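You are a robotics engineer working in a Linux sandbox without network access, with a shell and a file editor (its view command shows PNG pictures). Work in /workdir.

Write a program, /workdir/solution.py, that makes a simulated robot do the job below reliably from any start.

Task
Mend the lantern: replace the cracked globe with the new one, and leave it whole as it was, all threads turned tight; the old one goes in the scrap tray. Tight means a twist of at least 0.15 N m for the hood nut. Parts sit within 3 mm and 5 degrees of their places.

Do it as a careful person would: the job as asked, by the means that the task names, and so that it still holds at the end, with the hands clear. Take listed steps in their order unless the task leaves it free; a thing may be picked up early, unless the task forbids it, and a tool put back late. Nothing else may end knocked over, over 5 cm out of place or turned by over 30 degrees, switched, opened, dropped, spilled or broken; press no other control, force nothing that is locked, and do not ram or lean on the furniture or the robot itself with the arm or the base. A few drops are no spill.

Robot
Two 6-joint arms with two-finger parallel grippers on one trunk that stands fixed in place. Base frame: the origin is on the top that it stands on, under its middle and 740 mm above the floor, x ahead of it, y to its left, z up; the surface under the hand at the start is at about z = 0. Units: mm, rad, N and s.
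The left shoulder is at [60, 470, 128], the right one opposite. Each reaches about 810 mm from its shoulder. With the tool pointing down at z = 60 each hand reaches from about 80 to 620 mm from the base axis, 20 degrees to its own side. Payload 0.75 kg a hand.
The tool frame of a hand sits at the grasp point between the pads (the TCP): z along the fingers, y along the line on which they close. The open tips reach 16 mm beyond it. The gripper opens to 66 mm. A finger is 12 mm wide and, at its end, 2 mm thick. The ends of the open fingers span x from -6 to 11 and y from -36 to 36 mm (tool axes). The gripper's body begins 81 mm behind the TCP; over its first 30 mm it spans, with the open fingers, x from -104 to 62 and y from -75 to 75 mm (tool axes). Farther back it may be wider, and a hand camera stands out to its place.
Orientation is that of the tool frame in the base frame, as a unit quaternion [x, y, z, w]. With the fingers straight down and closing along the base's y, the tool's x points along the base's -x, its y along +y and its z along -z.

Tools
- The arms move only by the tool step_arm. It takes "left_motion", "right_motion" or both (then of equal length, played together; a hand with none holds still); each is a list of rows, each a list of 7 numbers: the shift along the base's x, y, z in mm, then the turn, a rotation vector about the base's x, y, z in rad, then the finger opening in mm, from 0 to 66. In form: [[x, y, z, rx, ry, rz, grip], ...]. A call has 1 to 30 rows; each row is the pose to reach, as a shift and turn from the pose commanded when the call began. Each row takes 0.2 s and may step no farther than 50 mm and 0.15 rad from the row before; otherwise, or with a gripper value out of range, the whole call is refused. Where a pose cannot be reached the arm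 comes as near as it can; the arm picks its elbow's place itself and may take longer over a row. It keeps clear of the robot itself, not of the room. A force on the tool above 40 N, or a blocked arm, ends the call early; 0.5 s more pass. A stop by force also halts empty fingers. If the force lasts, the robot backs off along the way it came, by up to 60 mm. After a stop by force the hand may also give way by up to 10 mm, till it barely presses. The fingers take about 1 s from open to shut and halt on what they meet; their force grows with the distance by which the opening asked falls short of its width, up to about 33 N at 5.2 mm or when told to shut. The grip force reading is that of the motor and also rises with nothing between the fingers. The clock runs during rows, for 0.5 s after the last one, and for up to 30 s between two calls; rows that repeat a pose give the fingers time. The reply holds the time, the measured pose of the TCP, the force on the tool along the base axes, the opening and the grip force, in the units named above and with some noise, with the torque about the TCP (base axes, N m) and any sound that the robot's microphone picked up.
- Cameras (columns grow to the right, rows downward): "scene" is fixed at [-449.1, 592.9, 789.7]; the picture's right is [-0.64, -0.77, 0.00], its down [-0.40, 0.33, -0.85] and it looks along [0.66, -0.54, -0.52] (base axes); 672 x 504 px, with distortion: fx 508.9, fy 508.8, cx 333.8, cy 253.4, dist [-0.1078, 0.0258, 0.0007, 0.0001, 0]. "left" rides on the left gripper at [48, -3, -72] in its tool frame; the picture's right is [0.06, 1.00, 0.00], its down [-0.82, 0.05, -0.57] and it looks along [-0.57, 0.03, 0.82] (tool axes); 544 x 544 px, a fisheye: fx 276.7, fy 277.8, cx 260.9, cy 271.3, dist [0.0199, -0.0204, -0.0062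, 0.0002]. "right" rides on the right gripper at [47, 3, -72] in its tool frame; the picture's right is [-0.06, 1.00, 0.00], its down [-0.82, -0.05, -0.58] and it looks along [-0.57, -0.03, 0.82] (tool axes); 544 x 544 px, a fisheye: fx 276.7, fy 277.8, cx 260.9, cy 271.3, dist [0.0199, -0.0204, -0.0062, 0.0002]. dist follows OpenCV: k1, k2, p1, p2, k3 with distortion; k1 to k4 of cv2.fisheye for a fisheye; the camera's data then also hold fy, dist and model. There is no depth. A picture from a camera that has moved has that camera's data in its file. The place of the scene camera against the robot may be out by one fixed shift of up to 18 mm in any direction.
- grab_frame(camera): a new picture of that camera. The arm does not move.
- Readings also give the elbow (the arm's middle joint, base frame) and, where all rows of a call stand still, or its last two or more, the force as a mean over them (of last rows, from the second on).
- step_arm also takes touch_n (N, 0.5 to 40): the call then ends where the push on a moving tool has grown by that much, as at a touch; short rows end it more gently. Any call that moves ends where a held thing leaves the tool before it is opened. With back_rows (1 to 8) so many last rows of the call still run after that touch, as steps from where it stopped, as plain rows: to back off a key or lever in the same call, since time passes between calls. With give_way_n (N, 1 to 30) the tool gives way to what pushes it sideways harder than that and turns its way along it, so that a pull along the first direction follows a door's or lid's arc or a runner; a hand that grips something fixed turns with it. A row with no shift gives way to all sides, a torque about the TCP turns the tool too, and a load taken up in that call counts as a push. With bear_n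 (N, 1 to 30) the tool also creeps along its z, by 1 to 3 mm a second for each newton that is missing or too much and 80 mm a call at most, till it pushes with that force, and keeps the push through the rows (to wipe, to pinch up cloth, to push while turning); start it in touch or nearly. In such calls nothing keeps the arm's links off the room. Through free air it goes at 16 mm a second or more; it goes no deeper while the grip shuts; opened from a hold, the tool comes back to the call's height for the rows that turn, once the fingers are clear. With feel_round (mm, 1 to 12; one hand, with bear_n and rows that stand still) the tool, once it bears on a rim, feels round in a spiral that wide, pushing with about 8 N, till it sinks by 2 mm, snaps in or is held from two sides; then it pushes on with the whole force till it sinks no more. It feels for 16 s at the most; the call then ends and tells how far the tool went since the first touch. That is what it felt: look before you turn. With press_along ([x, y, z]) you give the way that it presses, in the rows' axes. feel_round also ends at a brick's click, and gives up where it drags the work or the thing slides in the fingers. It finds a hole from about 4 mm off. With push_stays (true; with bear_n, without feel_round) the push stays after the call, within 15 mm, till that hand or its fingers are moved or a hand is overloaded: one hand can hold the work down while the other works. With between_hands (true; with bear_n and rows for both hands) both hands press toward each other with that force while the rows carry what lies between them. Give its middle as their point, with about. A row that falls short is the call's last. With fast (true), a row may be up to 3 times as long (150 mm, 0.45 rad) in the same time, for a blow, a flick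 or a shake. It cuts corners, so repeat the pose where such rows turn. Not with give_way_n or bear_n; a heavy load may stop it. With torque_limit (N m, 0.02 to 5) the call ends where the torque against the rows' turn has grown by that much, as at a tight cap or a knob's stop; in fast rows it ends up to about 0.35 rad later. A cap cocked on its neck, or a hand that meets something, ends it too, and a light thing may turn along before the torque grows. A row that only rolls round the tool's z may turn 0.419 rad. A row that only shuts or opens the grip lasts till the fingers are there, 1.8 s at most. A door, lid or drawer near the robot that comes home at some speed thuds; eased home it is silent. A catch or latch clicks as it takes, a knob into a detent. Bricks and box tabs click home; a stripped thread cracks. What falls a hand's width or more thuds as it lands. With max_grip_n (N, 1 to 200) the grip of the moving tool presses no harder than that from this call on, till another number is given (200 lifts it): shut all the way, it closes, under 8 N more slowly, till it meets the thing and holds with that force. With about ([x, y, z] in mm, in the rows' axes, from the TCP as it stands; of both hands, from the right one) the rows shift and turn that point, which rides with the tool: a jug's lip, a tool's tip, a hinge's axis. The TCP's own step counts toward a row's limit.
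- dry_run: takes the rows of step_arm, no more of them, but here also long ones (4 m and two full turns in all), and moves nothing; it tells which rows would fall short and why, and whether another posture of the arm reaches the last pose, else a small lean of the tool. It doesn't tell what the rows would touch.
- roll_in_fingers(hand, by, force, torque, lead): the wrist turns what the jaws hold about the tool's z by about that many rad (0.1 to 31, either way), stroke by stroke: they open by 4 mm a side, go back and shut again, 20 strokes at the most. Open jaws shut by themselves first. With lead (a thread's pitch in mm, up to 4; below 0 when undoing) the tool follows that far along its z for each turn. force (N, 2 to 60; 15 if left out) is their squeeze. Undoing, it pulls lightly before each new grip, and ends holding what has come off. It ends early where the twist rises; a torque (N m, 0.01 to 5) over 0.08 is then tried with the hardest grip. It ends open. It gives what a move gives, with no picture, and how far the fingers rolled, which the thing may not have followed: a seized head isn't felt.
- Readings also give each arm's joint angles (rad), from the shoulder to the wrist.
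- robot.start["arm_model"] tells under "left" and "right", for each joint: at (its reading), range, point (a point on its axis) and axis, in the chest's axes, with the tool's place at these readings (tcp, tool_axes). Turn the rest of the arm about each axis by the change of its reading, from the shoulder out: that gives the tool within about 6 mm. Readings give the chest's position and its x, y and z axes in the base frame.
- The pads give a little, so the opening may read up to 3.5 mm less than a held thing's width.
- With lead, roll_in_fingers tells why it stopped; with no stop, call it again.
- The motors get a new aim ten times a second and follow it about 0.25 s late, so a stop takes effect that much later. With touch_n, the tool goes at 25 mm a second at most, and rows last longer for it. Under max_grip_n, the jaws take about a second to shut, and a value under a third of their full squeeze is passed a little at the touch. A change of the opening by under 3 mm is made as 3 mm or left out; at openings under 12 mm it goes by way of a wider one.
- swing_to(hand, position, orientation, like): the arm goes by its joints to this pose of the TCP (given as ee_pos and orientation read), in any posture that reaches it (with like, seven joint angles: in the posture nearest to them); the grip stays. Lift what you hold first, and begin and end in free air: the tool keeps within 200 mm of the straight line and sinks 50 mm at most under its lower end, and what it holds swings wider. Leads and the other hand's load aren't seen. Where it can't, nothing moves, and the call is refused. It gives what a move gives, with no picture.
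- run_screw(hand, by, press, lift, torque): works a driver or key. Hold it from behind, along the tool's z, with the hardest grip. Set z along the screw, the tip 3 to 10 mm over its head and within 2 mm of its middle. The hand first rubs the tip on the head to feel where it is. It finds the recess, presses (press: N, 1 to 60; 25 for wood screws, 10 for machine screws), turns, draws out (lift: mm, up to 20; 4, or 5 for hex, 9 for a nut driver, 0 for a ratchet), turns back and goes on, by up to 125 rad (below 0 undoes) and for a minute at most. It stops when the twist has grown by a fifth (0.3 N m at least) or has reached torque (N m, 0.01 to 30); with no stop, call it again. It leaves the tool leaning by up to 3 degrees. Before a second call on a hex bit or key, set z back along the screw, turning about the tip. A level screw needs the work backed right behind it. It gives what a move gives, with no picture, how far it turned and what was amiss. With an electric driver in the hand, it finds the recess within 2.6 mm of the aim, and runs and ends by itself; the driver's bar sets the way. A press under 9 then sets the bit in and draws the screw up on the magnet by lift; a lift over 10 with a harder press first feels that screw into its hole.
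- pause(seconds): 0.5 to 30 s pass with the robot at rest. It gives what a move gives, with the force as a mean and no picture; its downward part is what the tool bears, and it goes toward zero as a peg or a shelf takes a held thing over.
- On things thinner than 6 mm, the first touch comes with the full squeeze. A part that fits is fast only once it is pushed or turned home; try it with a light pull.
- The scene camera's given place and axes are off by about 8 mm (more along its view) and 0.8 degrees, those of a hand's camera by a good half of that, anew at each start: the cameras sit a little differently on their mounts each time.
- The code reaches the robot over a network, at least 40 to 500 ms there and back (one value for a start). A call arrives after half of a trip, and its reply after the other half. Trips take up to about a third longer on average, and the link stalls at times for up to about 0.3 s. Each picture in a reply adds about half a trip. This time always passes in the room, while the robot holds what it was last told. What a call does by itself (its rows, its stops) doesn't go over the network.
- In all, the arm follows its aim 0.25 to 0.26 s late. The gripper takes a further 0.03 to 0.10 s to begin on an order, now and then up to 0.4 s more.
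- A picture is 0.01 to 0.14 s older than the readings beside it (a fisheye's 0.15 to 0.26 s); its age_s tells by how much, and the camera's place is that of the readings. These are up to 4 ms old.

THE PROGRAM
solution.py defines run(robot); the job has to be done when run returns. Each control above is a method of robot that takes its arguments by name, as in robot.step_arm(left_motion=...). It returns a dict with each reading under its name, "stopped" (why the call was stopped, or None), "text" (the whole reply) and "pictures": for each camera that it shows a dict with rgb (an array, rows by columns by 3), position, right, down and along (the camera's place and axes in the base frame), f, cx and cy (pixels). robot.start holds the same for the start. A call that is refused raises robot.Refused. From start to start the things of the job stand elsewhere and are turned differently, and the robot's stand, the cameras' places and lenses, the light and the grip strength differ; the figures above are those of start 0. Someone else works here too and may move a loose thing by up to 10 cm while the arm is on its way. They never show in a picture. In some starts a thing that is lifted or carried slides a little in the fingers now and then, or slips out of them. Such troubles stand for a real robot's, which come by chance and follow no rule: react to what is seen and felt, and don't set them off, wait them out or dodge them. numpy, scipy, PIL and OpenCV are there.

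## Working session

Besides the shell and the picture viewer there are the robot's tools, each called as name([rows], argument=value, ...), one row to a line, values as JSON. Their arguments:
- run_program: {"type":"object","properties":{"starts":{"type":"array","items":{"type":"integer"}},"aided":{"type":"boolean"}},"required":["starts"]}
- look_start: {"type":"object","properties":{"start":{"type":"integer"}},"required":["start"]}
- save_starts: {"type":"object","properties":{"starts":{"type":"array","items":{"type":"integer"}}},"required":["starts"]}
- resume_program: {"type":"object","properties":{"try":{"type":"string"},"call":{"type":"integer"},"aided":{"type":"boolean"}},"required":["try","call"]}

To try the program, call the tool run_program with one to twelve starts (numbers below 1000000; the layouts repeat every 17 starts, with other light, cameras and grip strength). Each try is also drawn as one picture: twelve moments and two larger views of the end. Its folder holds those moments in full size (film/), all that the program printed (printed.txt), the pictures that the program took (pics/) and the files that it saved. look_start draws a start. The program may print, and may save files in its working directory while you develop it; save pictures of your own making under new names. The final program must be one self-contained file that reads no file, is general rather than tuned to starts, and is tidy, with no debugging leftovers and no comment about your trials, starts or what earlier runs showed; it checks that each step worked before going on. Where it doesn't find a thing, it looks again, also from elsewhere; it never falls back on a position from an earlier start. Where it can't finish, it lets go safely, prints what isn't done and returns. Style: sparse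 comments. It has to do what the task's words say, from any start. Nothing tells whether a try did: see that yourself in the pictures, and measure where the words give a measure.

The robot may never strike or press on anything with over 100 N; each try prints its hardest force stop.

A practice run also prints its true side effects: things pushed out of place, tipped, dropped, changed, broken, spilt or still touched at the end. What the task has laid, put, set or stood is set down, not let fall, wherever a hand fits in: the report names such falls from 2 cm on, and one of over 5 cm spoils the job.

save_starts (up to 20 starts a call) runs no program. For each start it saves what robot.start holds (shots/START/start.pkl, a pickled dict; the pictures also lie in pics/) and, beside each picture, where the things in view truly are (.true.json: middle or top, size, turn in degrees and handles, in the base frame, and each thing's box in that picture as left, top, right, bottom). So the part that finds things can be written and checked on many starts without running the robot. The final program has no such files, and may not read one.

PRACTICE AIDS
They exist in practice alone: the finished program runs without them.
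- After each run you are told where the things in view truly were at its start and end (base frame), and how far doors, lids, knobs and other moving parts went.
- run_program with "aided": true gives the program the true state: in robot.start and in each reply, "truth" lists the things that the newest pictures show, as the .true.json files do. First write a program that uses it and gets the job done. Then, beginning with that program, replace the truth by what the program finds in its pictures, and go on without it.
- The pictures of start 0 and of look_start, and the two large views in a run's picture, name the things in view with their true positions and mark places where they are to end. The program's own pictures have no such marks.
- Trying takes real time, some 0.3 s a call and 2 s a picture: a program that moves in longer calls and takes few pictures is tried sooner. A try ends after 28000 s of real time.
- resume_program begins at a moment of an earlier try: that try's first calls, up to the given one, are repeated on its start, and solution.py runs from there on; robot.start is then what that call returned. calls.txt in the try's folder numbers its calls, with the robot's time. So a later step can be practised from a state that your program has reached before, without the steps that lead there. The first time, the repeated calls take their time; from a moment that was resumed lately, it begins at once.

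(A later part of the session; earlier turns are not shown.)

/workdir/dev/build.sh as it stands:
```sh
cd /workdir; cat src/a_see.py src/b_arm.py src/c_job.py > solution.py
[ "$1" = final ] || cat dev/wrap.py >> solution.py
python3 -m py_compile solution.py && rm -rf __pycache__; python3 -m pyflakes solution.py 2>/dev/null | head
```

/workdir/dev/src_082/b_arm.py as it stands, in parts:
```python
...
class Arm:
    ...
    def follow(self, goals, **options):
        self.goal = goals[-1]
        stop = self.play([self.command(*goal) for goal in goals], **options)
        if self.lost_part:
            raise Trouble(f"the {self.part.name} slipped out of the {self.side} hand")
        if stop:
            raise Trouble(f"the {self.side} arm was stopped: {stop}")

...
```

View /workdir/view/a.png

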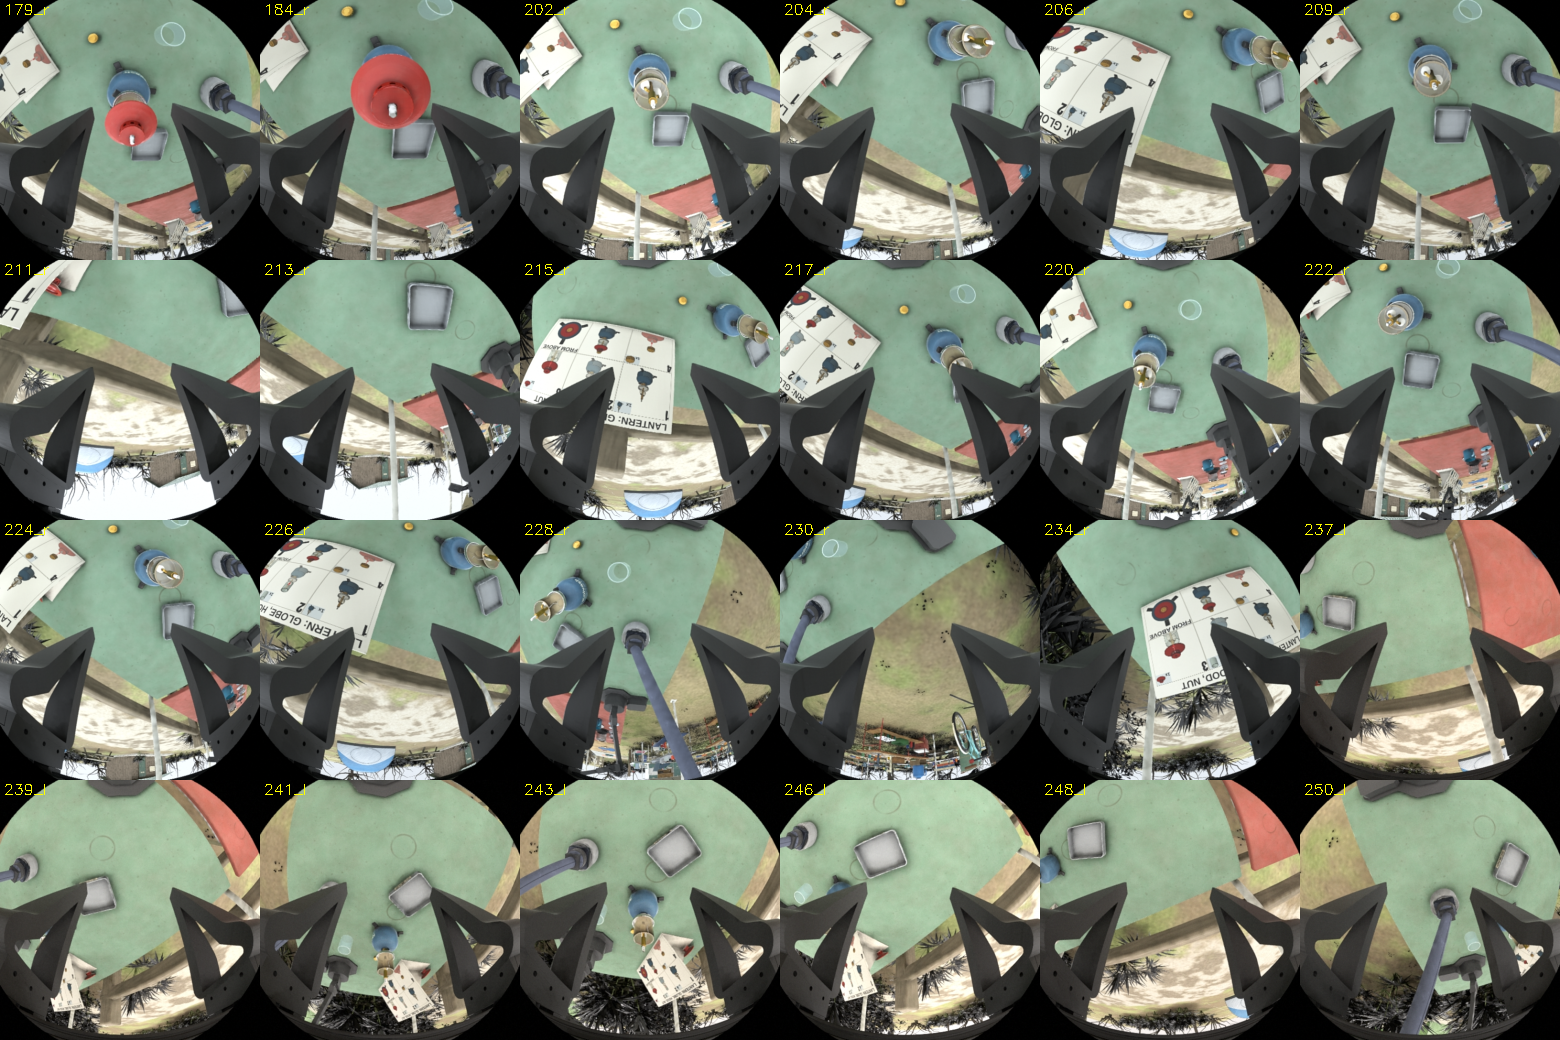

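```bash
cd /workdir && python3 - <<'E'
import cv2,numpy as np,glob
def c(n,x,y,w=160):
    im=cv2.imread(glob.glob(f'runs/086_start1195/pics/{n}_*.png')[0])[y:y+w,x:x+w]; return cv2.resize(im,(400,400),interpolation=cv2.INTER_CUBIC)
cv2.imwrite('view/a.png',np.hstack([c(211,30,0),c(241,230,360),c(243,240,310)]))
E
sed -n 140,172p runs/086_start1195/calls.txt | tr '\n' ';'
```

```text
140 239.0 s step_arm;141 240.0 s step_arm;142 241.0 s step_arm;143 242.8 s step_arm;144 244.6 s step_arm;145 246.2 s step_arm;146 247.2 s step_arm;147 251.5 s step_arm;148 253.5 s step_arm;149 255.4 s step_arm;150 255.5 s grab_frame;151 258.2 s step_arm;152 260.2 s step_arm;153 262.2 s step_arm;154 264.2 s step_arm;155 264.2 s grab_frame;156 267.4 s step_arm;157 268.4 s step_arm;158 270.5 s step_arm;159 272.3 s step_arm;160 274.1 s step_arm;161 275.6 s step_arm;162 278.0 s step_arm;163 279.4 s step_arm;164 283.4 s step_arm;165 284.6 s step_arm;166 285.6 s step_arm;167 286.8 s step_arm;168 288.0 s step_arm;169 289.0 s step_arm;170 292.6 s step_arm;171 292.7 s grab_frame;172 295.4 s step_arm;
```

View /workdir/view/a.png

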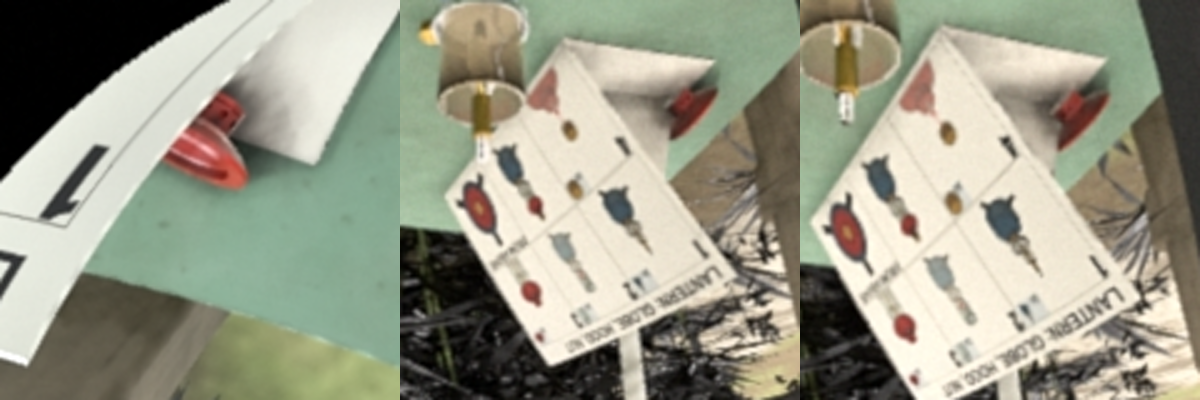

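```bash
cd /workdir && for f in $(grep -l "hood slipped" runs/*/printed.txt); do d=$(dirname $f); echo "$d: $(grep -v '^sim' $f | sed 's/Setback: the //; s/ out of the//' | uniq -c | sed 's/^ *//' | tr '\n' ' ' | cut -c1-230)"; done; echo; grep -h "slipped" runs/0{52,72,74,79,80,81,82,86}_*/printed.txt | sort | uniq -c; ls dev
```

```text
runs/018_start5: 1 FAILED Slipped('the hood slipped right hand') 
runs/026_start41: 1 right arm was stopped: stopped in row 3 (right hand): the force on the tool passed its limit at 42 N (the readings are from after the stop); the commanded pose is now the measured one. 2 hood slipped right hand. 1 cracked globe 
runs/031_start73: 1 [['hood', 0.45960447217304057, 0]] 1 hood slipped right hand. 1 lantern hood [438.0, -155.0, 16.0] 0 -85.0 1 FAILED KeyError('end') 
runs/031_start75: 1 [['hood', 0.39776179773003595, 0]] 1 hood slipped right hand. 1 lantern hood [240.0, -62.0, 16.0] 0 -142.0 1 FAILED KeyError('end') 
runs/031_start76: 1 [['hood', 0.3394017379108916, 0]] 1 hood slipped right hand. 1 lantern hood [247.0, -250.0, 19.0] 5 -162.0 1 FAILED KeyError('end') 
runs/031_start81: 1 [['hood', 0.4820306762621286, 0]] 1 hood slipped right hand. 1 lantern hood [24.0, -72.0, 23.0] 132 166.0 1 FAILED KeyError('end') 
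runs/031_start83: 1 [['hood', 0.4744320785611043, 0]] 1 hood slipped right hand. 1 lantern hood [269.0, -141.0, 271.0] 1 -85.0 1 FAILED KeyError('end') 
runs/052_start103: 1 hood slipped right hand. 1 nut slipped right hand. 4 right arm was stopped: out of reach. 1 Not done: the nut is not on the lantern; the nut is not tightened. 
runs/067_start76: 1 hood slipped right hand. 1 Not done: the cracked globe is not in the scrap tray; the new globe is not on the lantern; the hood is not on the lantern; the nut is not on the lantern; the nut is not tightened. 
runs/074_start126: 1 hood slipped right hand. 1 The lantern is mended. 
runs/074_start129: 1 hood slipped right hand. 1 The lantern is mended. 
runs/074_start130: 1 hood slipped right hand. 1 The lantern is mended. 
runs/079_start138: 1 hood slipped right hand. 1 The lantern is mended. 
runs/079_start139: 1 hood slipped right hand. 1 hood is no longer where it was. 1 The lantern is mended. 
runs/079_start140: 1 hood slipped left hand. 1 The lantern is mended. 
runs/079_start145: 1 hood slipped right hand. 1 The lantern is mended. 
runs/086_start1195: 1 hood slipped right hand. 5 hood is not in sight or not within reach. 1 Not done: the cracked globe is not in the scrap tray; the new globe is not on the lantern; the hood is not on the lantern; the nut is not on the lantern; the

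      1 Setback: the cracked globe slipped out of the left hand.
      2 Setback: the cracked globe slipped out of the right hand.
      1 Setback: the hood slipped out of the left hand.
      8 Setback: the hood slipped out of the right hand.
      1 Setback: the nut slipped out of the left hand.
      7 Setback: the nut slipped out of the right hand.
aims.py
bias.py
build.sh
c1.py
c10.py
c2.py
c3.py
c4.py
c5.py
c6.py
c7.py
c8.py
c9.py
cam0.py
chk1.py
chk2.py
crop.py
e1.py
e10.py
e2.py
e20.py
e21.py
e22.py
e3.py
e4.py
e5.py
e6.py
e7.py
e8.py
e9.py
ed.py
fingfit.py
fit1.pkl
g1.py
g2.py
g3.py
g4.py
g5.py
hold.py
lib0.py
m.py
mk.sh
modelfit.py
mont.py
mv.py
mv2.py
near.sh
off.py
p1.py
p20.py
p21.py
p30.py
p31.py
p32.py
p33.py
p40.py
p41.py
p42.py
p43.py
p50.py
plan_sim.py
po.py
probe.sh
q.py
rep.py
resume.sh
rp.py
rs.sh
sag.pkl
sag.py
src_019
src_022
src_023
src_026
src_031
src_051
src_071
src_079
src_080
src_081
src_082
t.sh
t1.py
t2.py
t3.py
t4.py
t5.py
t6.py
tight.py
tr.sh
u.py
v0.py
v1.py
w.py
wrap.py
x1.py
x2.py
x3.py
x4.py
yaw.py
```

```bash
cd /workdir && cp solution.py dev/final_086.py && bash dev/build.sh
```

```text
(no output)
```

run_program(starts=[2000,2001,2002,2003,2004,2005,2006,2007,2008,2009,2010,2011])

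```text
start 2000: the program ran to its end; ended at 775 s after 482 calls; force stops 0; side effects: none; picture: runs/087_start2000/film.png
truly, at the start (base frame, mm): canister lantern middle [227.0, -193.0, 118.0], turned -13.0 degrees; new globe middle [393.0, -391.0, 35.0], turned 31.0 degrees; lantern hood middle [224.0, -206.0, 206.0], turned -13.0 degrees; hood nut middle [224.0, -206.0, 232.0], turned -13.0 degrees; cracked globe middle [224.0, -206.0, 159.0], turned -13.0 degrees; scrap tray top [158.0, 69.0, 4.0], turned -14.0 degrees; leaflet middle [519.0, -138.0, 133.0], turned -49.0 degrees
truly, at the end (base frame, mm): canister lantern middle [240.0, -183.0, 118.0], turned -17.0 degrees; new globe middle [236.0, -195.0, 159.0], turned 67.0 degrees; lantern hood middle [236.0, -195.0, 206.0], turned -22.0 degrees; hood nut middle [236.0, -196.0, 232.0], turned 6.0 degrees; cracked globe middle [158.0, 58.0, 39.0], turned 13.0 degrees; scrap tray top [158.0, 69.0, 4.0], turned -14.0 degrees
The lantern is mended.
sim 775 real 1016 calls 482 views 69

start 2001: the program ran to its end; ended at 829 s after 508 calls; force stops 0; side effects: none; picture: runs/087_start2001/film.png
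truly, at the start (base frame, mm): canister lantern middle [260.0, -66.0, 118.0], turned -137.0 degrees; new globe middle [308.0, -259.0, 35.0], turned -139.0 degrees; lantern hood middle [251.0, -55.0, 206.0], turned -137.0 degrees; hood nut middle [251.0, -55.0, 232.0], turned -137.0 degrees; cracked globe middle [251.0, -55.0, 159.0], turned -137.0 degrees; scrap tray top [255.0, 149.0, 4.0], turned -95.0 degrees; leaflet middle [498.0, -394.0, 133.0], turned -89.0 degrees
truly, at the end (base frame, mm): canister lantern middle [261.0, -69.0, 118.0], turned -143.0 degrees; new globe middle [252.0, -59.0, 159.0], turned -121.0 degrees; lantern hood middle [252.0, -58.0, 206.0], turned -138.0 degrees; hood nut middle [252.0, -58.0, 232.0], turned -94.0 degrees; cracked globe middle [245.0, 147.0, 39.0], turned -125.0 degrees; scrap tray top [255.0, 149.0, 4.0], turned -95.0 degrees; leaflet middle [498.0, -394.0, 133.0], turned -89.0 degrees
The lantern is mended.
sim 829 real 1069 calls 508 views 74

start 2002: the program ran to its end; ended at 858 s after 505 calls; force stops 0; side effects: none; picture: runs/087_start2002/film.png
truly, at the start (base frame, mm): canister lantern middle [185.0, -61.0, 118.0], turned -134.0 degrees; new globe middle [146.0, -309.0, 35.0], turned -135.0 degrees; lantern hood middle [174.0, -51.0, 206.0], turned -134.0 degrees; hood nut middle [174.0, -51.0, 232.0], turned -134.0 degrees; cracked globe middle [174.0, -51.0, 159.0], turned -134.0 degrees; scrap tray top [184.0, 169.0, 4.0], turned -124.0 degrees; leaflet middle [431.0, -435.0, 133.0], turned -101.0 degrees
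truly, at the end (base frame, mm): canister lantern middle [182.0, -63.0, 118.0], turned -145.0 degrees; new globe middle [174.0, -51.0, 159.0], turned -135.0 degrees; lantern hood middle [174.0, -52.0, 206.0], turned -143.0 degrees; hood nut middle [174.0, -51.0, 232.0], turned -107.0 degrees; cracked globe middle [190.0, 179.0, 39.0], turned -123.0 degrees; scrap tray top [184.0, 169.0, 4.0], turned -124.0 degrees; leaflet middle [431.0, -435.0, 133.0], turned -101.0 degrees
The lantern is mended.
sim 858 real 1077 calls 505 views 73

start 2003: the program ran to its end; ended at 872 s after 540 calls; force stops 0; side effects: none; picture: runs/087_start2003/film.png
truly, at the start (base frame, mm): canister lantern middle [229.0, -32.0, 118.0], turned -163.0 degrees; new globe middle [35.0, -173.0, 35.0], turned -24.0 degrees; lantern hood middle [225.0, -18.0, 206.0], turned -163.0 degrees; hood nut middle [225.0, -18.0, 232.0], turned -163.0 degrees; cracked globe middle [225.0, -18.0, 159.0], turned -163.0 degrees; scrap tray top [263.0, 187.0, 4.0], turned -53.0 degrees; leaflet middle [410.0, -389.0, 133.0], turned -91.0 degrees; scrap tray middle [263.0, 187.0, 14.0], turned -53.0 degrees
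truly, at the end (base frame, mm): canister lantern middle [229.0, -33.0, 118.0], turned -159.0 degrees; new globe middle [223.0, -21.0, 159.0], turned -48.0 degrees; lantern hood middle [223.0, -20.0, 206.0], turned -151.0 degrees; hood nut middle [224.0, -20.0, 232.0], turned -124.0 degrees; cracked globe middle [264.0, 188.0, 39.0], turned -142.0 degrees; scrap tray top [263.0, 187.0, 4.0], turned -53.0 degrees; leaflet middle [410.0, -389.0, 133.0], turned -91.0 degrees; scrap tray middle [263.0, 187.0, 14.0], turned -53.0 degrees
Setback: the nut is no longer where it was.
The lantern is mended.
sim 872 real 1116 calls 540 views 80

start 2004: the program ran to its end; ended at 892 s after 469 calls; force stops 0; side effects: none; picture: runs/087_start2004/film.png
truly, at the start (base frame, mm): canister lantern middle [281.0, -140.0, 118.0], turned -87.0 degrees; new globe middle [203.0, -285.0, 35.0], turned -75.0 degrees; lantern hood middle [267.0, -140.0, 206.0], turned -87.0 degrees; hood nut middle [267.0, -140.0, 232.0], turned -87.0 degrees; cracked globe middle [267.0, -140.0, 159.0], turned -87.0 degrees; scrap tray top [277.0, 100.0, 4.0], turned -69.0 degrees; leaflet middle [451.0, -486.0, 133.0], turned -85.0 degrees
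truly, at the end (base frame, mm): canister lantern middle [278.0, -144.0, 118.0], turned -86.0 degrees; new globe middle [264.0, -146.0, 159.0], turned -74.0 degrees; lantern hood middle [264.0, -145.0, 206.0], turned -85.0 degrees; hood nut middle [264.0, -145.0, 232.0], turned -74.0 degrees; cracked globe middle [273.0, 98.0, 39.0], turned -70.0 degrees; scrap tray top [277.0, 100.0, 4.0], turned -69.0 degrees; leaflet middle [451.0, -486.0, 133.0], turned -85.0 degrees
The lantern is mended.
sim 892 real 1096 calls 469 views 70

start 2005: the program ran to its end; ended at 940 s after 528 calls; force stops 0; side effects: none; picture: runs/087_start2005/film.png
truly, at the start (base frame, mm): canister lantern middle [242.0, -62.0, 118.0], turned -80.0 degrees; new globe middle [100.0, -285.0, 35.0], turned 8.0 degrees; lantern hood middle [228.0, -64.0, 206.0], turned -80.0 degrees; hood nut middle [228.0, -64.0, 232.0], turned -80.0 degrees; cracked globe middle [228.0, -64.0, 159.0], turned -80.0 degrees; scrap tray top [115.0, 148.0, 4.0], turned -50.0 degrees; leaflet middle [592.0, -211.0, 133.0], turned -32.0 degrees
truly, at the end (base frame, mm): canister lantern middle [244.0, -64.0, 118.0], turned -90.0 degrees; new globe middle [230.0, -64.0, 159.0], turned -37.0 degrees; lantern hood middle [229.0, -64.0, 206.0], turned -96.0 degrees; hood nut middle [230.0, -64.0, 232.0], turned -95.0 degrees; cracked globe middle [112.0, 147.0, 39.0], turned -38.0 degrees; scrap tray top [115.0, 148.0, 4.0], turned -50.0 degrees
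The lantern is mended.
sim 940 real 1171 calls 528 views 75

start 2006: the program ran to its end; ended at 932 s after 558 calls; force stops 0; side effects: none; picture: runs/087_start2006/film.png
truly, at the start (base frame, mm): canister lantern middle [178.0, -130.0, 118.0], turned -40.0 degrees; new globe middle [166.0, -319.0, 35.0], turned 104.0 degrees; lantern hood middle [169.0, -141.0, 206.0], turned -40.0 degrees; hood nut middle [169.0, -141.0, 232.0], turned -40.0 degrees; cracked globe middle [169.0, -141.0, 159.0], turned -40.0 degrees; scrap tray top [235.0, 155.0, 4.0], turned -110.0 degrees; leaflet middle [445.0, -377.0, 133.0], turned -79.0 degrees
truly, at the end (base frame, mm): canister lantern middle [180.0, -131.0, 118.0], turned -58.0 degrees; new globe middle [167.0, -138.0, 159.0], turned 101.0 degrees; lantern hood middle [168.0, -139.0, 206.0], turned -53.0 degrees; hood nut middle [168.0, -138.0, 232.0], turned -30.0 degrees; cracked globe middle [234.0, 150.0, 39.0], turned -36.0 degrees; scrap tray top [235.0, 155.0, 4.0], turned -110.0 degrees; leaflet middle [445.0, -377.0, 133.0], turned -79.0 degrees
Setback: the hood slipped out of the right hand.
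Setback: the nut slipped out of the right hand.
The lantern is mended.
sim 932 real 1138 calls 558 views 80

start 2007: the program ran to its end; ended at 913 s after 505 calls; force stops 0; side effects: none; picture: runs/087_start2007/film.png
truly, at the start (base frame, mm): canister lantern middle [266.0, -38.0, 118.0], turned -66.0 degrees; new globe middle [60.0, -262.0, 35.0], turned -72.0 degrees; lantern hood middle [253.0, -44.0, 206.0], turned -66.0 degrees; hood nut middle [253.0, -44.0, 232.0], turned -66.0 degrees; cracked globe middle [253.0, -44.0, 159.0], turned -66.0 degrees; scrap tray top [206.0, 161.0, 4.0], turned -93.0 degrees; leaflet middle [419.0, -385.0, 133.0], turned -82.0 degrees
truly, at the end (base frame, mm): canister lantern middle [264.0, -41.0, 118.0], turned -68.0 degrees; new globe middle [252.0, -46.0, 159.0], turned -104.0 degrees; lantern hood middle [251.0, -47.0, 206.0], turned -75.0 degrees; hood nut middle [251.0, -46.0, 232.0], turned -36.0 degrees; cracked globe middle [202.0, 154.0, 39.0], turned -49.0 degrees; scrap tray top [206.0, 161.0, 4.0], turned -93.0 degrees; leaflet middle [419.0, -385.0, 133.0], turned -82.0 degrees
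The lantern is mended.
sim 913 real 1150 calls 505 views 75

start 2008: the program ran to its end; ended at 971 s after 554 calls; force stops 0; side effects: none; picture: runs/087_start2008/film.png
truly, at the start (base frame, mm): canister lantern middle [280.0, -172.0, 118.0], turned -122.0 degrees; new globe middle [351.0, -337.0, 35.0], turned -78.0 degrees; lantern hood middle [268.0, -164.0, 206.0], turned -122.0 degrees; hood nut middle [268.0, -164.0, 232.0], turned -122.0 degrees; cracked globe middle [268.0, -164.0, 159.0], turned -122.0 degrees; scrap tray top [279.0, 31.0, 4.0], turned -112.0 degrees; leaflet middle [539.0, -449.0, 133.0], turned -83.0 degrees
truly, at the end (base frame, mm): canister lantern middle [291.0, -167.0, 118.0], turned -134.0 degrees; new globe middle [281.0, -156.0, 159.0], turned -66.0 degrees; lantern hood middle [282.0, -156.0, 206.0], turned -133.0 degrees; hood nut middle [281.0, -157.0, 232.0], turned -127.0 degrees; cracked globe middle [276.0, 24.0, 39.0], turned -104.0 degrees; scrap tray top [279.0, 31.0, 4.0], turned -112.0 degrees; leaflet middle [539.0, -449.0, 133.0], turned -83.0 degrees
Setback: the hood slipped out of the right hand.
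Setback: the hood is no longer where it was.
The lantern is mended.
sim 970 real 1194 calls 554 views 82

start 2009: the program ran to its end; ended at 903 s after 548 calls; force stops 0; side effects: none; picture: runs/087_start2009/film.png
truly, at the start (base frame, mm): canister lantern middle [298.0, -46.0, 118.0], turned -130.0 degrees; new globe middle [354.0, -288.0, 35.0], turned -108.0 degrees; lantern hood middle [288.0, -37.0, 206.0], turned -130.0 degrees; hood nut middle [288.0, -37.0, 232.0], turned -130.0 degrees; cracked globe middle [288.0, -37.0, 159.0], turned -130.0 degrees; scrap tray top [229.0, 198.0, 4.0], turned -95.0 degrees
truly, at the end (base frame, mm): canister lantern middle [300.0, -47.0, 118.0], turned -129.0 degrees; new globe middle [290.0, -38.0, 159.0], turned -79.0 degrees; lantern hood middle [289.0, -37.0, 206.0], turned -133.0 degrees; hood nut middle [289.0, -38.0, 232.0], turned -93.0 degrees; cracked globe middle [221.0, 191.0, 39.0], turned -114.0 degrees; scrap tray top [229.0, 198.0, 4.0], turned -95.0 degrees; leaflet middle [579.0, -417.0, 133.0], turned -74.0 degrees; scrap tray middle [229.0, 198.0, 14.0], turned -95.0 degrees
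The lantern is mended.
sim 902 real 1151 calls 548 views 79

start 2010: the program ran to its end; ended at 1009 s after 571 calls; force stops 0; side effects: none; picture: runs/087_start2010/film.png
truly, at the start (base frame, mm): canister lantern middle [315.0, 18.0, 118.0], turned -177.0 degrees; new globe middle [328.0, -231.0, 35.0], turned -55.0 degrees; lantern hood middle [314.0, 32.0, 206.0], turned -177.0 degrees; hood nut middle [314.0, 32.0, 232.0], turned -177.0 degrees; cracked globe middle [314.0, 32.0, 159.0], turned -177.0 degrees; scrap tray top [466.0, 257.0, 4.0], turned -77.0 degrees; scrap tray middle [466.0, 257.0, 14.0], turned -77.0 degrees
truly, at the end (base frame, mm): canister lantern middle [315.0, 18.0, 118.0], turned 180.0 degrees; new globe middle [314.0, 32.0, 159.0], turned -15.0 degrees; lantern hood middle [315.0, 33.0, 206.0], turned -179.0 degrees; hood nut middle [315.0, 32.0, 232.0], turned -141.0 degrees; cracked globe middle [463.0, 253.0, 39.0], turned -147.0 degrees; scrap tray top [466.0, 257.0, 4.0], turned -77.0 degrees; scrap tray middle [466.0, 257.0, 14.0], turned -77.0 degrees
The lantern is mended.
sim 1009 real 1206 calls 571 views 78

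start 2011: the program ran to its end; ended at 1022 s after 523 calls; force stops 0; side effects: none; picture: runs/087_start2011/film.png
truly, at the start (base frame, mm): canister lantern middle [256.0, -134.0, 118.0], turned -68.0 degrees; new globe middle [82.0, -221.0, 35.0], turned -15.0 degrees; lantern hood middle [243.0, -139.0, 206.0], turned -68.0 degrees; hood nut middle [243.0, -139.0, 232.0], turned -68.0 degrees; cracked globe middle [243.0, -139.0, 159.0], turned -68.0 degrees; scrap tray top [287.0, 79.0, 4.0], turned -122.0 degrees; leaflet middle [463.0, -509.0, 133.0], turned -93.0 degrees
truly, at the end (base frame, mm): canister lantern middle [258.0, -135.0, 118.0], turned -66.0 degrees; new globe middle [246.0, -141.0, 159.0], turned -40.0 degrees; lantern hood middle [246.0, -141.0, 206.0], turned -66.0 degrees; hood nut middle [246.0, -140.0, 232.0], turned -24.0 degrees; cracked globe middle [287.0, 76.0, 39.0], turned -59.0 degrees; scrap tray top [287.0, 79.0, 4.0], turned -122.0 degrees; leaflet middle [463.0, -509.0, 133.0], turned -93.0 degrees
The lantern is mended.
sim 1022 real 1236 calls 523 views 74
```

run_program(starts=[2012,2013,2014,2015,2016,2017,2018,2019,2020,2021,2022,2023])

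```text
start 2012: the program ran to its end; ended at 804 s after 465 calls; force stops 0; side effects: none; picture: runs/088_start2012/film.png
truly, at the start (base frame, mm): canister lantern middle [252.0, -222.0, 118.0], turned -108.0 degrees; new globe middle [469.0, -336.0, 35.0], turned 136.0 degrees; lantern hood middle [238.0, -218.0, 206.0], turned -108.0 degrees; hood nut middle [238.0, -218.0, 232.0], turned -108.0 degrees; cracked globe middle [238.0, -218.0, 159.0], turned -108.0 degrees; scrap tray top [216.0, 54.0, 4.0], turned -13.0 degrees
truly, at the end (base frame, mm): canister lantern middle [254.0, -222.0, 118.0], turned -107.0 degrees; new globe middle [240.0, -217.0, 159.0], turned 171.0 degrees; lantern hood middle [240.0, -219.0, 206.0], turned -108.0 degrees; hood nut middle [240.0, -218.0, 232.0], turned -68.0 degrees; cracked globe middle [213.0, 49.0, 39.0], turned -87.0 degrees; scrap tray top [216.0, 54.0, 4.0], turned -13.0 degrees
The lantern is mended.
sim 804 real 938 calls 465 views 66

start 2013: the program ran to its end; ended at 918 s after 483 calls; force stops 0; side effects: none; picture: runs/088_start2013/film.png
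truly, at the start (base frame, mm): canister lantern middle [163.0, -158.0, 118.0], turned -119.0 degrees; new globe middle [203.0, -362.0, 35.0], turned 167.0 degrees; lantern hood middle [151.0, -151.0, 206.0], turned -119.0 degrees; hood nut middle [151.0, -151.0, 232.0], turned -119.0 degrees; cracked globe middle [151.0, -151.0, 159.0], turned -119.0 degrees; scrap tray top [167.0, 92.0, 4.0], turned -56.0 degrees; leaflet middle [419.0, -326.0, 133.0], turned -81.0 degrees
truly, at the end (base frame, mm): canister lantern middle [169.0, -147.0, 118.0], turned -122.0 degrees; new globe middle [157.0, -140.0, 159.0], turned -162.0 degrees; lantern hood middle [156.0, -140.0, 206.0], turned -123.0 degrees; hood nut middle [157.0, -140.0, 232.0], turned -93.0 degrees; cracked globe middle [167.0, 82.0, 39.0], turned -111.0 degrees; scrap tray top [167.0, 92.0, 4.0], turned -56.0 degrees; leaflet middle [419.0, -326.0, 133.0], turned -81.0 degrees
The lantern is mended.
sim 918 real 1081 calls 483 views 69

start 2014: the program ran to its end; ended at 1003 s after 560 calls; force stops 0; side effects: none; picture: runs/088_start2014/film.png
truly, at the start (base frame, mm): canister lantern middle [183.0, -183.0, 118.0], turned -142.0 degrees; new globe middle [154.0, -340.0, 35.0], turned -6.0 degrees; lantern hood middle [174.0, -172.0, 206.0], turned -142.0 degrees; hood nut middle [174.0, -172.0, 232.0], turned -142.0 degrees; cracked globe middle [174.0, -172.0, 159.0], turned -142.0 degrees; scrap tray top [188.0, 28.0, 4.0], turned -85.0 degrees; leaflet middle [523.0, -407.0, 133.0], turned -96.0 degrees
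truly, at the end (base frame, mm): canister lantern middle [185.0, -178.0, 118.0], turned -141.0 degrees; new globe middle [177.0, -167.0, 159.0], turned 8.0 degrees; lantern hood middle [176.0, -168.0, 206.0], turned -138.0 degrees; hood nut middle [176.0, -167.0, 232.0], turned 114.0 degrees; cracked globe middle [185.0, 29.0, 39.0], turned -134.0 degrees; scrap tray top [188.0, 29.0, 4.0], turned -85.0 degrees; leaflet middle [523.0, -407.0, 133.0], turned -96.0 degrees
Setback: the nut slipped out of the right hand.
The lantern is mended.
sim 1003 real 1170 calls 560 views 83

start 2015: the program ran to its end; ended at 815 s after 504 calls; force stops 0; side effects: none; picture: runs/088_start2015/film.png
truly, at the start (base frame, mm): canister lantern middle [167.0, -98.0, 118.0], turned -115.0 degrees; new globe middle [314.0, -153.0, 35.0], turned 97.0 degrees; lantern hood middle [154.0, -92.0, 206.0], turned -115.0 degrees; hood nut middle [154.0, -92.0, 232.0], turned -115.0 degrees; cracked globe middle [154.0, -92.0, 159.0], turned -115.0 degrees; scrap tray top [282.0, 87.0, 4.0], turned -90.0 degrees; leaflet middle [519.0, -393.0, 133.0], turned -88.0 degrees
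truly, at the end (base frame, mm): canister lantern middle [171.0, -96.0, 118.0], turned -121.0 degrees; new globe middle [159.0, -88.0, 159.0], turned 112.0 degrees; lantern hood middle [159.0, -89.0, 206.0], turned -121.0 degrees; hood nut middle [159.0, -89.0, 232.0], turned -88.0 degrees; cracked globe middle [279.0, 85.0, 39.0], turned -121.0 degrees; scrap tray top [282.0, 87.0, 4.0], turned -90.0 degrees; leaflet middle [519.0, -393.0, 133.0], turned -88.0 degrees
The lantern is mended.
sim 814 real 1006 calls 504 views 73

start 2016: the program ran to its end; ended at 958 s after 537 calls; force stops 0; side effects: none; picture: runs/088_start2016/film.png
truly, at the start (base frame, mm): canister lantern middle [225.0, -18.0, 118.0], turned -40.0 degrees; new globe middle [101.0, -208.0, 35.0], turned 32.0 degrees; lantern hood middle [216.0, -29.0, 206.0], turned -40.0 degrees; hood nut middle [216.0, -29.0, 232.0], turned -40.0 degrees; cracked globe middle [216.0, -29.0, 159.0], turned -40.0 degrees; scrap tray top [296.0, 207.0, 4.0], turned -70.0 degrees; leaflet middle [449.0, -378.0, 133.0], turned -89.0 degrees; scrap tray middle [296.0, 207.0, 14.0], turned -70.0 degrees
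truly, at the end (base frame, mm): canister lantern middle [224.0, -20.0, 118.0], turned -41.0 degrees; new globe middle [214.0, -31.0, 159.0], turned 14.0 degrees; lantern hood middle [214.0, -31.0, 206.0], turned -42.0 degrees; hood nut middle [215.0, -31.0, 232.0], turned -18.0 degrees; cracked globe middle [290.0, 210.0, 39.0], turned -14.0 degrees; scrap tray top [296.0, 207.0, 4.0], turned -70.0 degrees; leaflet middle [449.0, -378.0, 133.0], turned -89.0 degrees; scrap tray middle [296.0, 207.0, 14.0], turned -70.0 degrees
Setback: the hood slipped out of the right hand.
The lantern is mended.
sim 958 real 1131 calls 537 views 80

start 2017: the program ran to its end; ended at 967 s after 569 calls; force stops 0; side effects: none; picture: runs/088_start2017/film.png
truly, at the start (base frame, mm): canister lantern middle [227.0, -193.0, 118.0], turned -13.0 degrees; new globe middle [393.0, -391.0, 35.0], turned 31.0 degrees; lantern hood middle [224.0, -206.0, 206.0], turned -13.0 degrees; hood nut middle [224.0, -206.0, 232.0], turned -13.0 degrees; cracked globe middle [224.0, -206.0, 159.0], turned -13.0 degrees; scrap tray top [158.0, 69.0, 4.0], turned -14.0 degrees; leaflet middle [519.0, -138.0, 133.0], turned -49.0 degrees
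truly, at the end (base frame, mm): canister lantern middle [236.0, -188.0, 118.0], turned -16.0 degrees; new globe middle [232.0, -200.0, 159.0], turned 72.0 degrees; lantern hood middle [231.0, -201.0, 206.0], turned -16.0 degrees; hood nut middle [232.0, -201.0, 232.0], turned 15.0 degrees; cracked globe middle [158.0, 62.0, 39.0], turned 10.0 degrees; scrap tray top [158.0, 69.0, 4.0], turned -14.0 degrees
Setback: the nut is no longer where it was.
The lantern is mended.
sim 967 real 1169 calls 569 views 92

start 2018: the program ran to its end; ended at 929 s after 487 calls; force stops 0; side effects: none; picture: runs/088_start2018/film.png
truly, at the start (base frame, mm): canister lantern middle [260.0, -66.0, 118.0], turned -137.0 degrees; new globe middle [308.0, -259.0, 35.0], turned -139.0 degrees; lantern hood middle [251.0, -55.0, 206.0], turned -137.0 degrees; hood nut middle [251.0, -55.0, 232.0], turned -137.0 degrees; cracked globe middle [251.0, -55.0, 159.0], turned -137.0 degrees; scrap tray top [255.0, 149.0, 4.0], turned -95.0 degrees; leaflet middle [498.0, -394.0, 133.0], turned -89.0 degrees
truly, at the end (base frame, mm): canister lantern middle [266.0, -66.0, 118.0], turned -130.0 degrees; new globe middle [256.0, -58.0, 159.0], turned -116.0 degrees; lantern hood middle [255.0, -57.0, 206.0], turned -131.0 degrees; hood nut middle [256.0, -57.0, 232.0], turned -93.0 degrees; cracked globe middle [249.0, 147.0, 39.0], turned -117.0 degrees; scrap tray top [255.0, 149.0, 4.0], turned -95.0 degrees; leaflet middle [498.0, -394.0, 133.0], turned -89.0 degrees
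The lantern is mended.
sim 929 real 1044 calls 487 views 74

start 2019: the program ran to its end; ended at 855 s after 492 calls; force stops 0; side effects: none; picture: runs/088_start2019/film.png
truly, at the start (base frame, mm): canister lantern middle [185.0, -61.0, 118.0], turned -134.0 degrees; new globe middle [146.0, -309.0, 35.0], turned -135.0 degrees; lantern hood middle [174.0, -51.0, 206.0], turned -134.0 degrees; hood nut middle [174.0, -51.0, 232.0], turned -134.0 degrees; cracked globe middle [174.0, -51.0, 159.0], turned -134.0 degrees; scrap tray top [184.0, 169.0, 4.0], turned -124.0 degrees; leaflet middle [431.0, -435.0, 133.0], turned -101.0 degrees
truly, at the end (base frame, mm): canister lantern middle [188.0, -62.0, 118.0], turned -131.0 degrees; new globe middle [178.0, -53.0, 159.0], turned -124.0 degrees; lantern hood middle [178.0, -53.0, 206.0], turned -129.0 degrees; hood nut middle [177.0, -53.0, 232.0], turned -106.0 degrees; cracked globe middle [188.0, 178.0, 39.0], turned -121.0 degrees; scrap tray top [184.0, 169.0, 4.0], turned -124.0 degrees; leaflet middle [431.0, -435.0, 133.0], turned -101.0 degrees
The lantern is mended.
sim 855 real 1017 calls 492 views 72

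start 2020: the program ran to its end; ended at 1114 s after 555 calls; force stops 0; side effects: none; picture: runs/088_start2020/film.png
truly, at the start (base frame, mm): canister lantern middle [229.0, -32.0, 118.0], turned -163.0 degrees; new globe middle [35.0, -173.0, 35.0], turned -24.0 degrees; lantern hood middle [225.0, -18.0, 206.0], turned -163.0 degrees; hood nut middle [225.0, -18.0, 232.0], turned -163.0 degrees; cracked globe middle [225.0, -18.0, 159.0], turned -163.0 degrees; scrap tray top [263.0, 187.0, 4.0], turned -53.0 degrees; leaflet middle [410.0, -389.0, 133.0], turned -91.0 degrees; scrap tray middle [263.0, 187.0, 14.0], turned -53.0 degrees
truly, at the end (base frame, mm): canister lantern middle [234.0, -33.0, 118.0], turned -161.0 degrees; new globe middle [229.0, -19.0, 159.0], turned -36.0 degrees; lantern hood middle [230.0, -20.0, 206.0], turned -160.0 degrees; hood nut middle [229.0, -20.0, 232.0], turned -122.0 degrees; cracked globe middle [264.0, 187.0, 39.0], turned -142.0 degrees; scrap tray top [263.0, 187.0, 4.0], turned -53.0 degrees; leaflet middle [410.0, -389.0, 133.0], turned -91.0 degrees; scrap tray middle [263.0, 187.0, 14.0], turned -53.0 degrees
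Setback: the new globe is no longer where it was.
The lantern is mended.
sim 1114 real 1285 calls 555 views 82

start 2021: the program ran to its end; ended at 956 s after 546 calls; force stops 0; side effects: none; picture: runs/088_start2021/film.png
truly, at the start (base frame, mm): canister lantern middle [281.0, -140.0, 118.0], turned -87.0 degrees; new globe middle [203.0, -285.0, 35.0], turned -75.0 degrees; lantern hood middle [267.0, -140.0, 206.0], turned -87.0 degrees; hood nut middle [267.0, -140.0, 232.0], turned -87.0 degrees; cracked globe middle [267.0, -140.0, 159.0], turned -87.0 degrees; scrap tray top [277.0, 100.0, 4.0], turned -69.0 degrees; leaflet middle [451.0, -486.0, 133.0], turned -85.0 degrees
truly, at the end (base frame, mm): canister lantern middle [283.0, -144.0, 118.0], turned -91.0 degrees; new globe middle [267.0, -144.0, 159.0], turned -71.0 degrees; lantern hood middle [268.0, -144.0, 206.0], turned -146.0 degrees; hood nut middle [269.0, -144.0, 232.0], turned -81.0 degrees; cracked globe middle [272.0, 99.0, 39.0], turned -73.0 degrees; scrap tray top [277.0, 100.0, 4.0], turned -69.0 degrees; leaflet middle [451.0, -486.0, 133.0], turned -85.0 degrees
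Setback: the hood is no longer where it was.
The lantern is mended.
sim 956 real 1155 calls 546 views 83

start 2022: the program ran to its end; ended at 822 s after 543 calls; force stops 0; side effects: none; picture: runs/088_start2022/film.png
truly, at the start (base frame, mm): canister lantern middle [242.0, -62.0, 118.0], turned -80.0 degrees; new globe middle [101.0, -285.0, 35.0], turned 8.0 degrees; lantern hood middle [228.0, -64.0, 206.0], turned -80.0 degrees; hood nut middle [228.0, -64.0, 232.0], turned -80.0 degrees; cracked globe middle [228.0, -64.0, 159.0], turned -80.0 degrees; scrap tray top [115.0, 149.0, 4.0], turned -50.0 degrees; leaflet middle [592.0, -211.0, 133.0], turned -32.0 degrees
truly, at the end (base frame, mm): canister lantern middle [244.0, -66.0, 118.0], turned -87.0 degrees; new globe middle [230.0, -67.0, 159.0], turned -27.0 degrees; lantern hood middle [230.0, -67.0, 206.0], turned -89.0 degrees; hood nut middle [230.0, -67.0, 232.0], turned -83.0 degrees; cracked globe middle [111.0, 148.0, 39.0], turned -45.0 degrees; scrap tray top [115.0, 149.0, 4.0], turned -50.0 degrees
The lantern is mended.
sim 822 real 1011 calls 543 views 75

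start 2023: the program ran to its end; ended at 853 s after 533 calls; force stops 0; side effects: none; picture: runs/088_start2023/film.png
truly, at the start (base frame, mm): canister lantern middle [178.0, -130.0, 118.0], turned -40.0 degrees; new globe middle [166.0, -319.0, 35.0], turned 104.0 degrees; lantern hood middle [169.0, -141.0, 206.0], turned -40.0 degrees; hood nut middle [169.0, -141.0, 232.0], turned -40.0 degrees; cracked globe middle [169.0, -141.0, 159.0], turned -40.0 degrees; scrap tray top [235.0, 155.0, 4.0], turned -110.0 degrees; leaflet middle [445.0, -377.0, 133.0], turned -79.0 degrees
truly, at the end (base frame, mm): canister lantern middle [184.0, -125.0, 118.0], turned -48.0 degrees; new globe middle [174.0, -134.0, 159.0], turned 111.0 degrees; lantern hood middle [174.0, -135.0, 206.0], turned -47.0 degrees; hood nut middle [174.0, -134.0, 232.0], turned -14.0 degrees; cracked globe middle [225.0, 165.0, 39.0], turned -41.0 degrees; scrap tray top [235.0, 155.0, 4.0], turned -110.0 degrees; leaflet middle [445.0, -377.0, 133.0], turned -79.0 degrees
The lantern is mended.
sim 853 real 1041 calls 533 views 74
```

```bash
cd /workdir && bash dev/build.sh final && cmp solution.py dev/final_086.py && echo same && tail -8 solution.py
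```

```text
same
        return [text for text, done in steps if not done]


def run(robot):
    job = Job(robot)
    job.mend()
    left = job.not_done()
    print("Not done: " + "; ".join(left) + "." if left else "The lantern is mended.")
```

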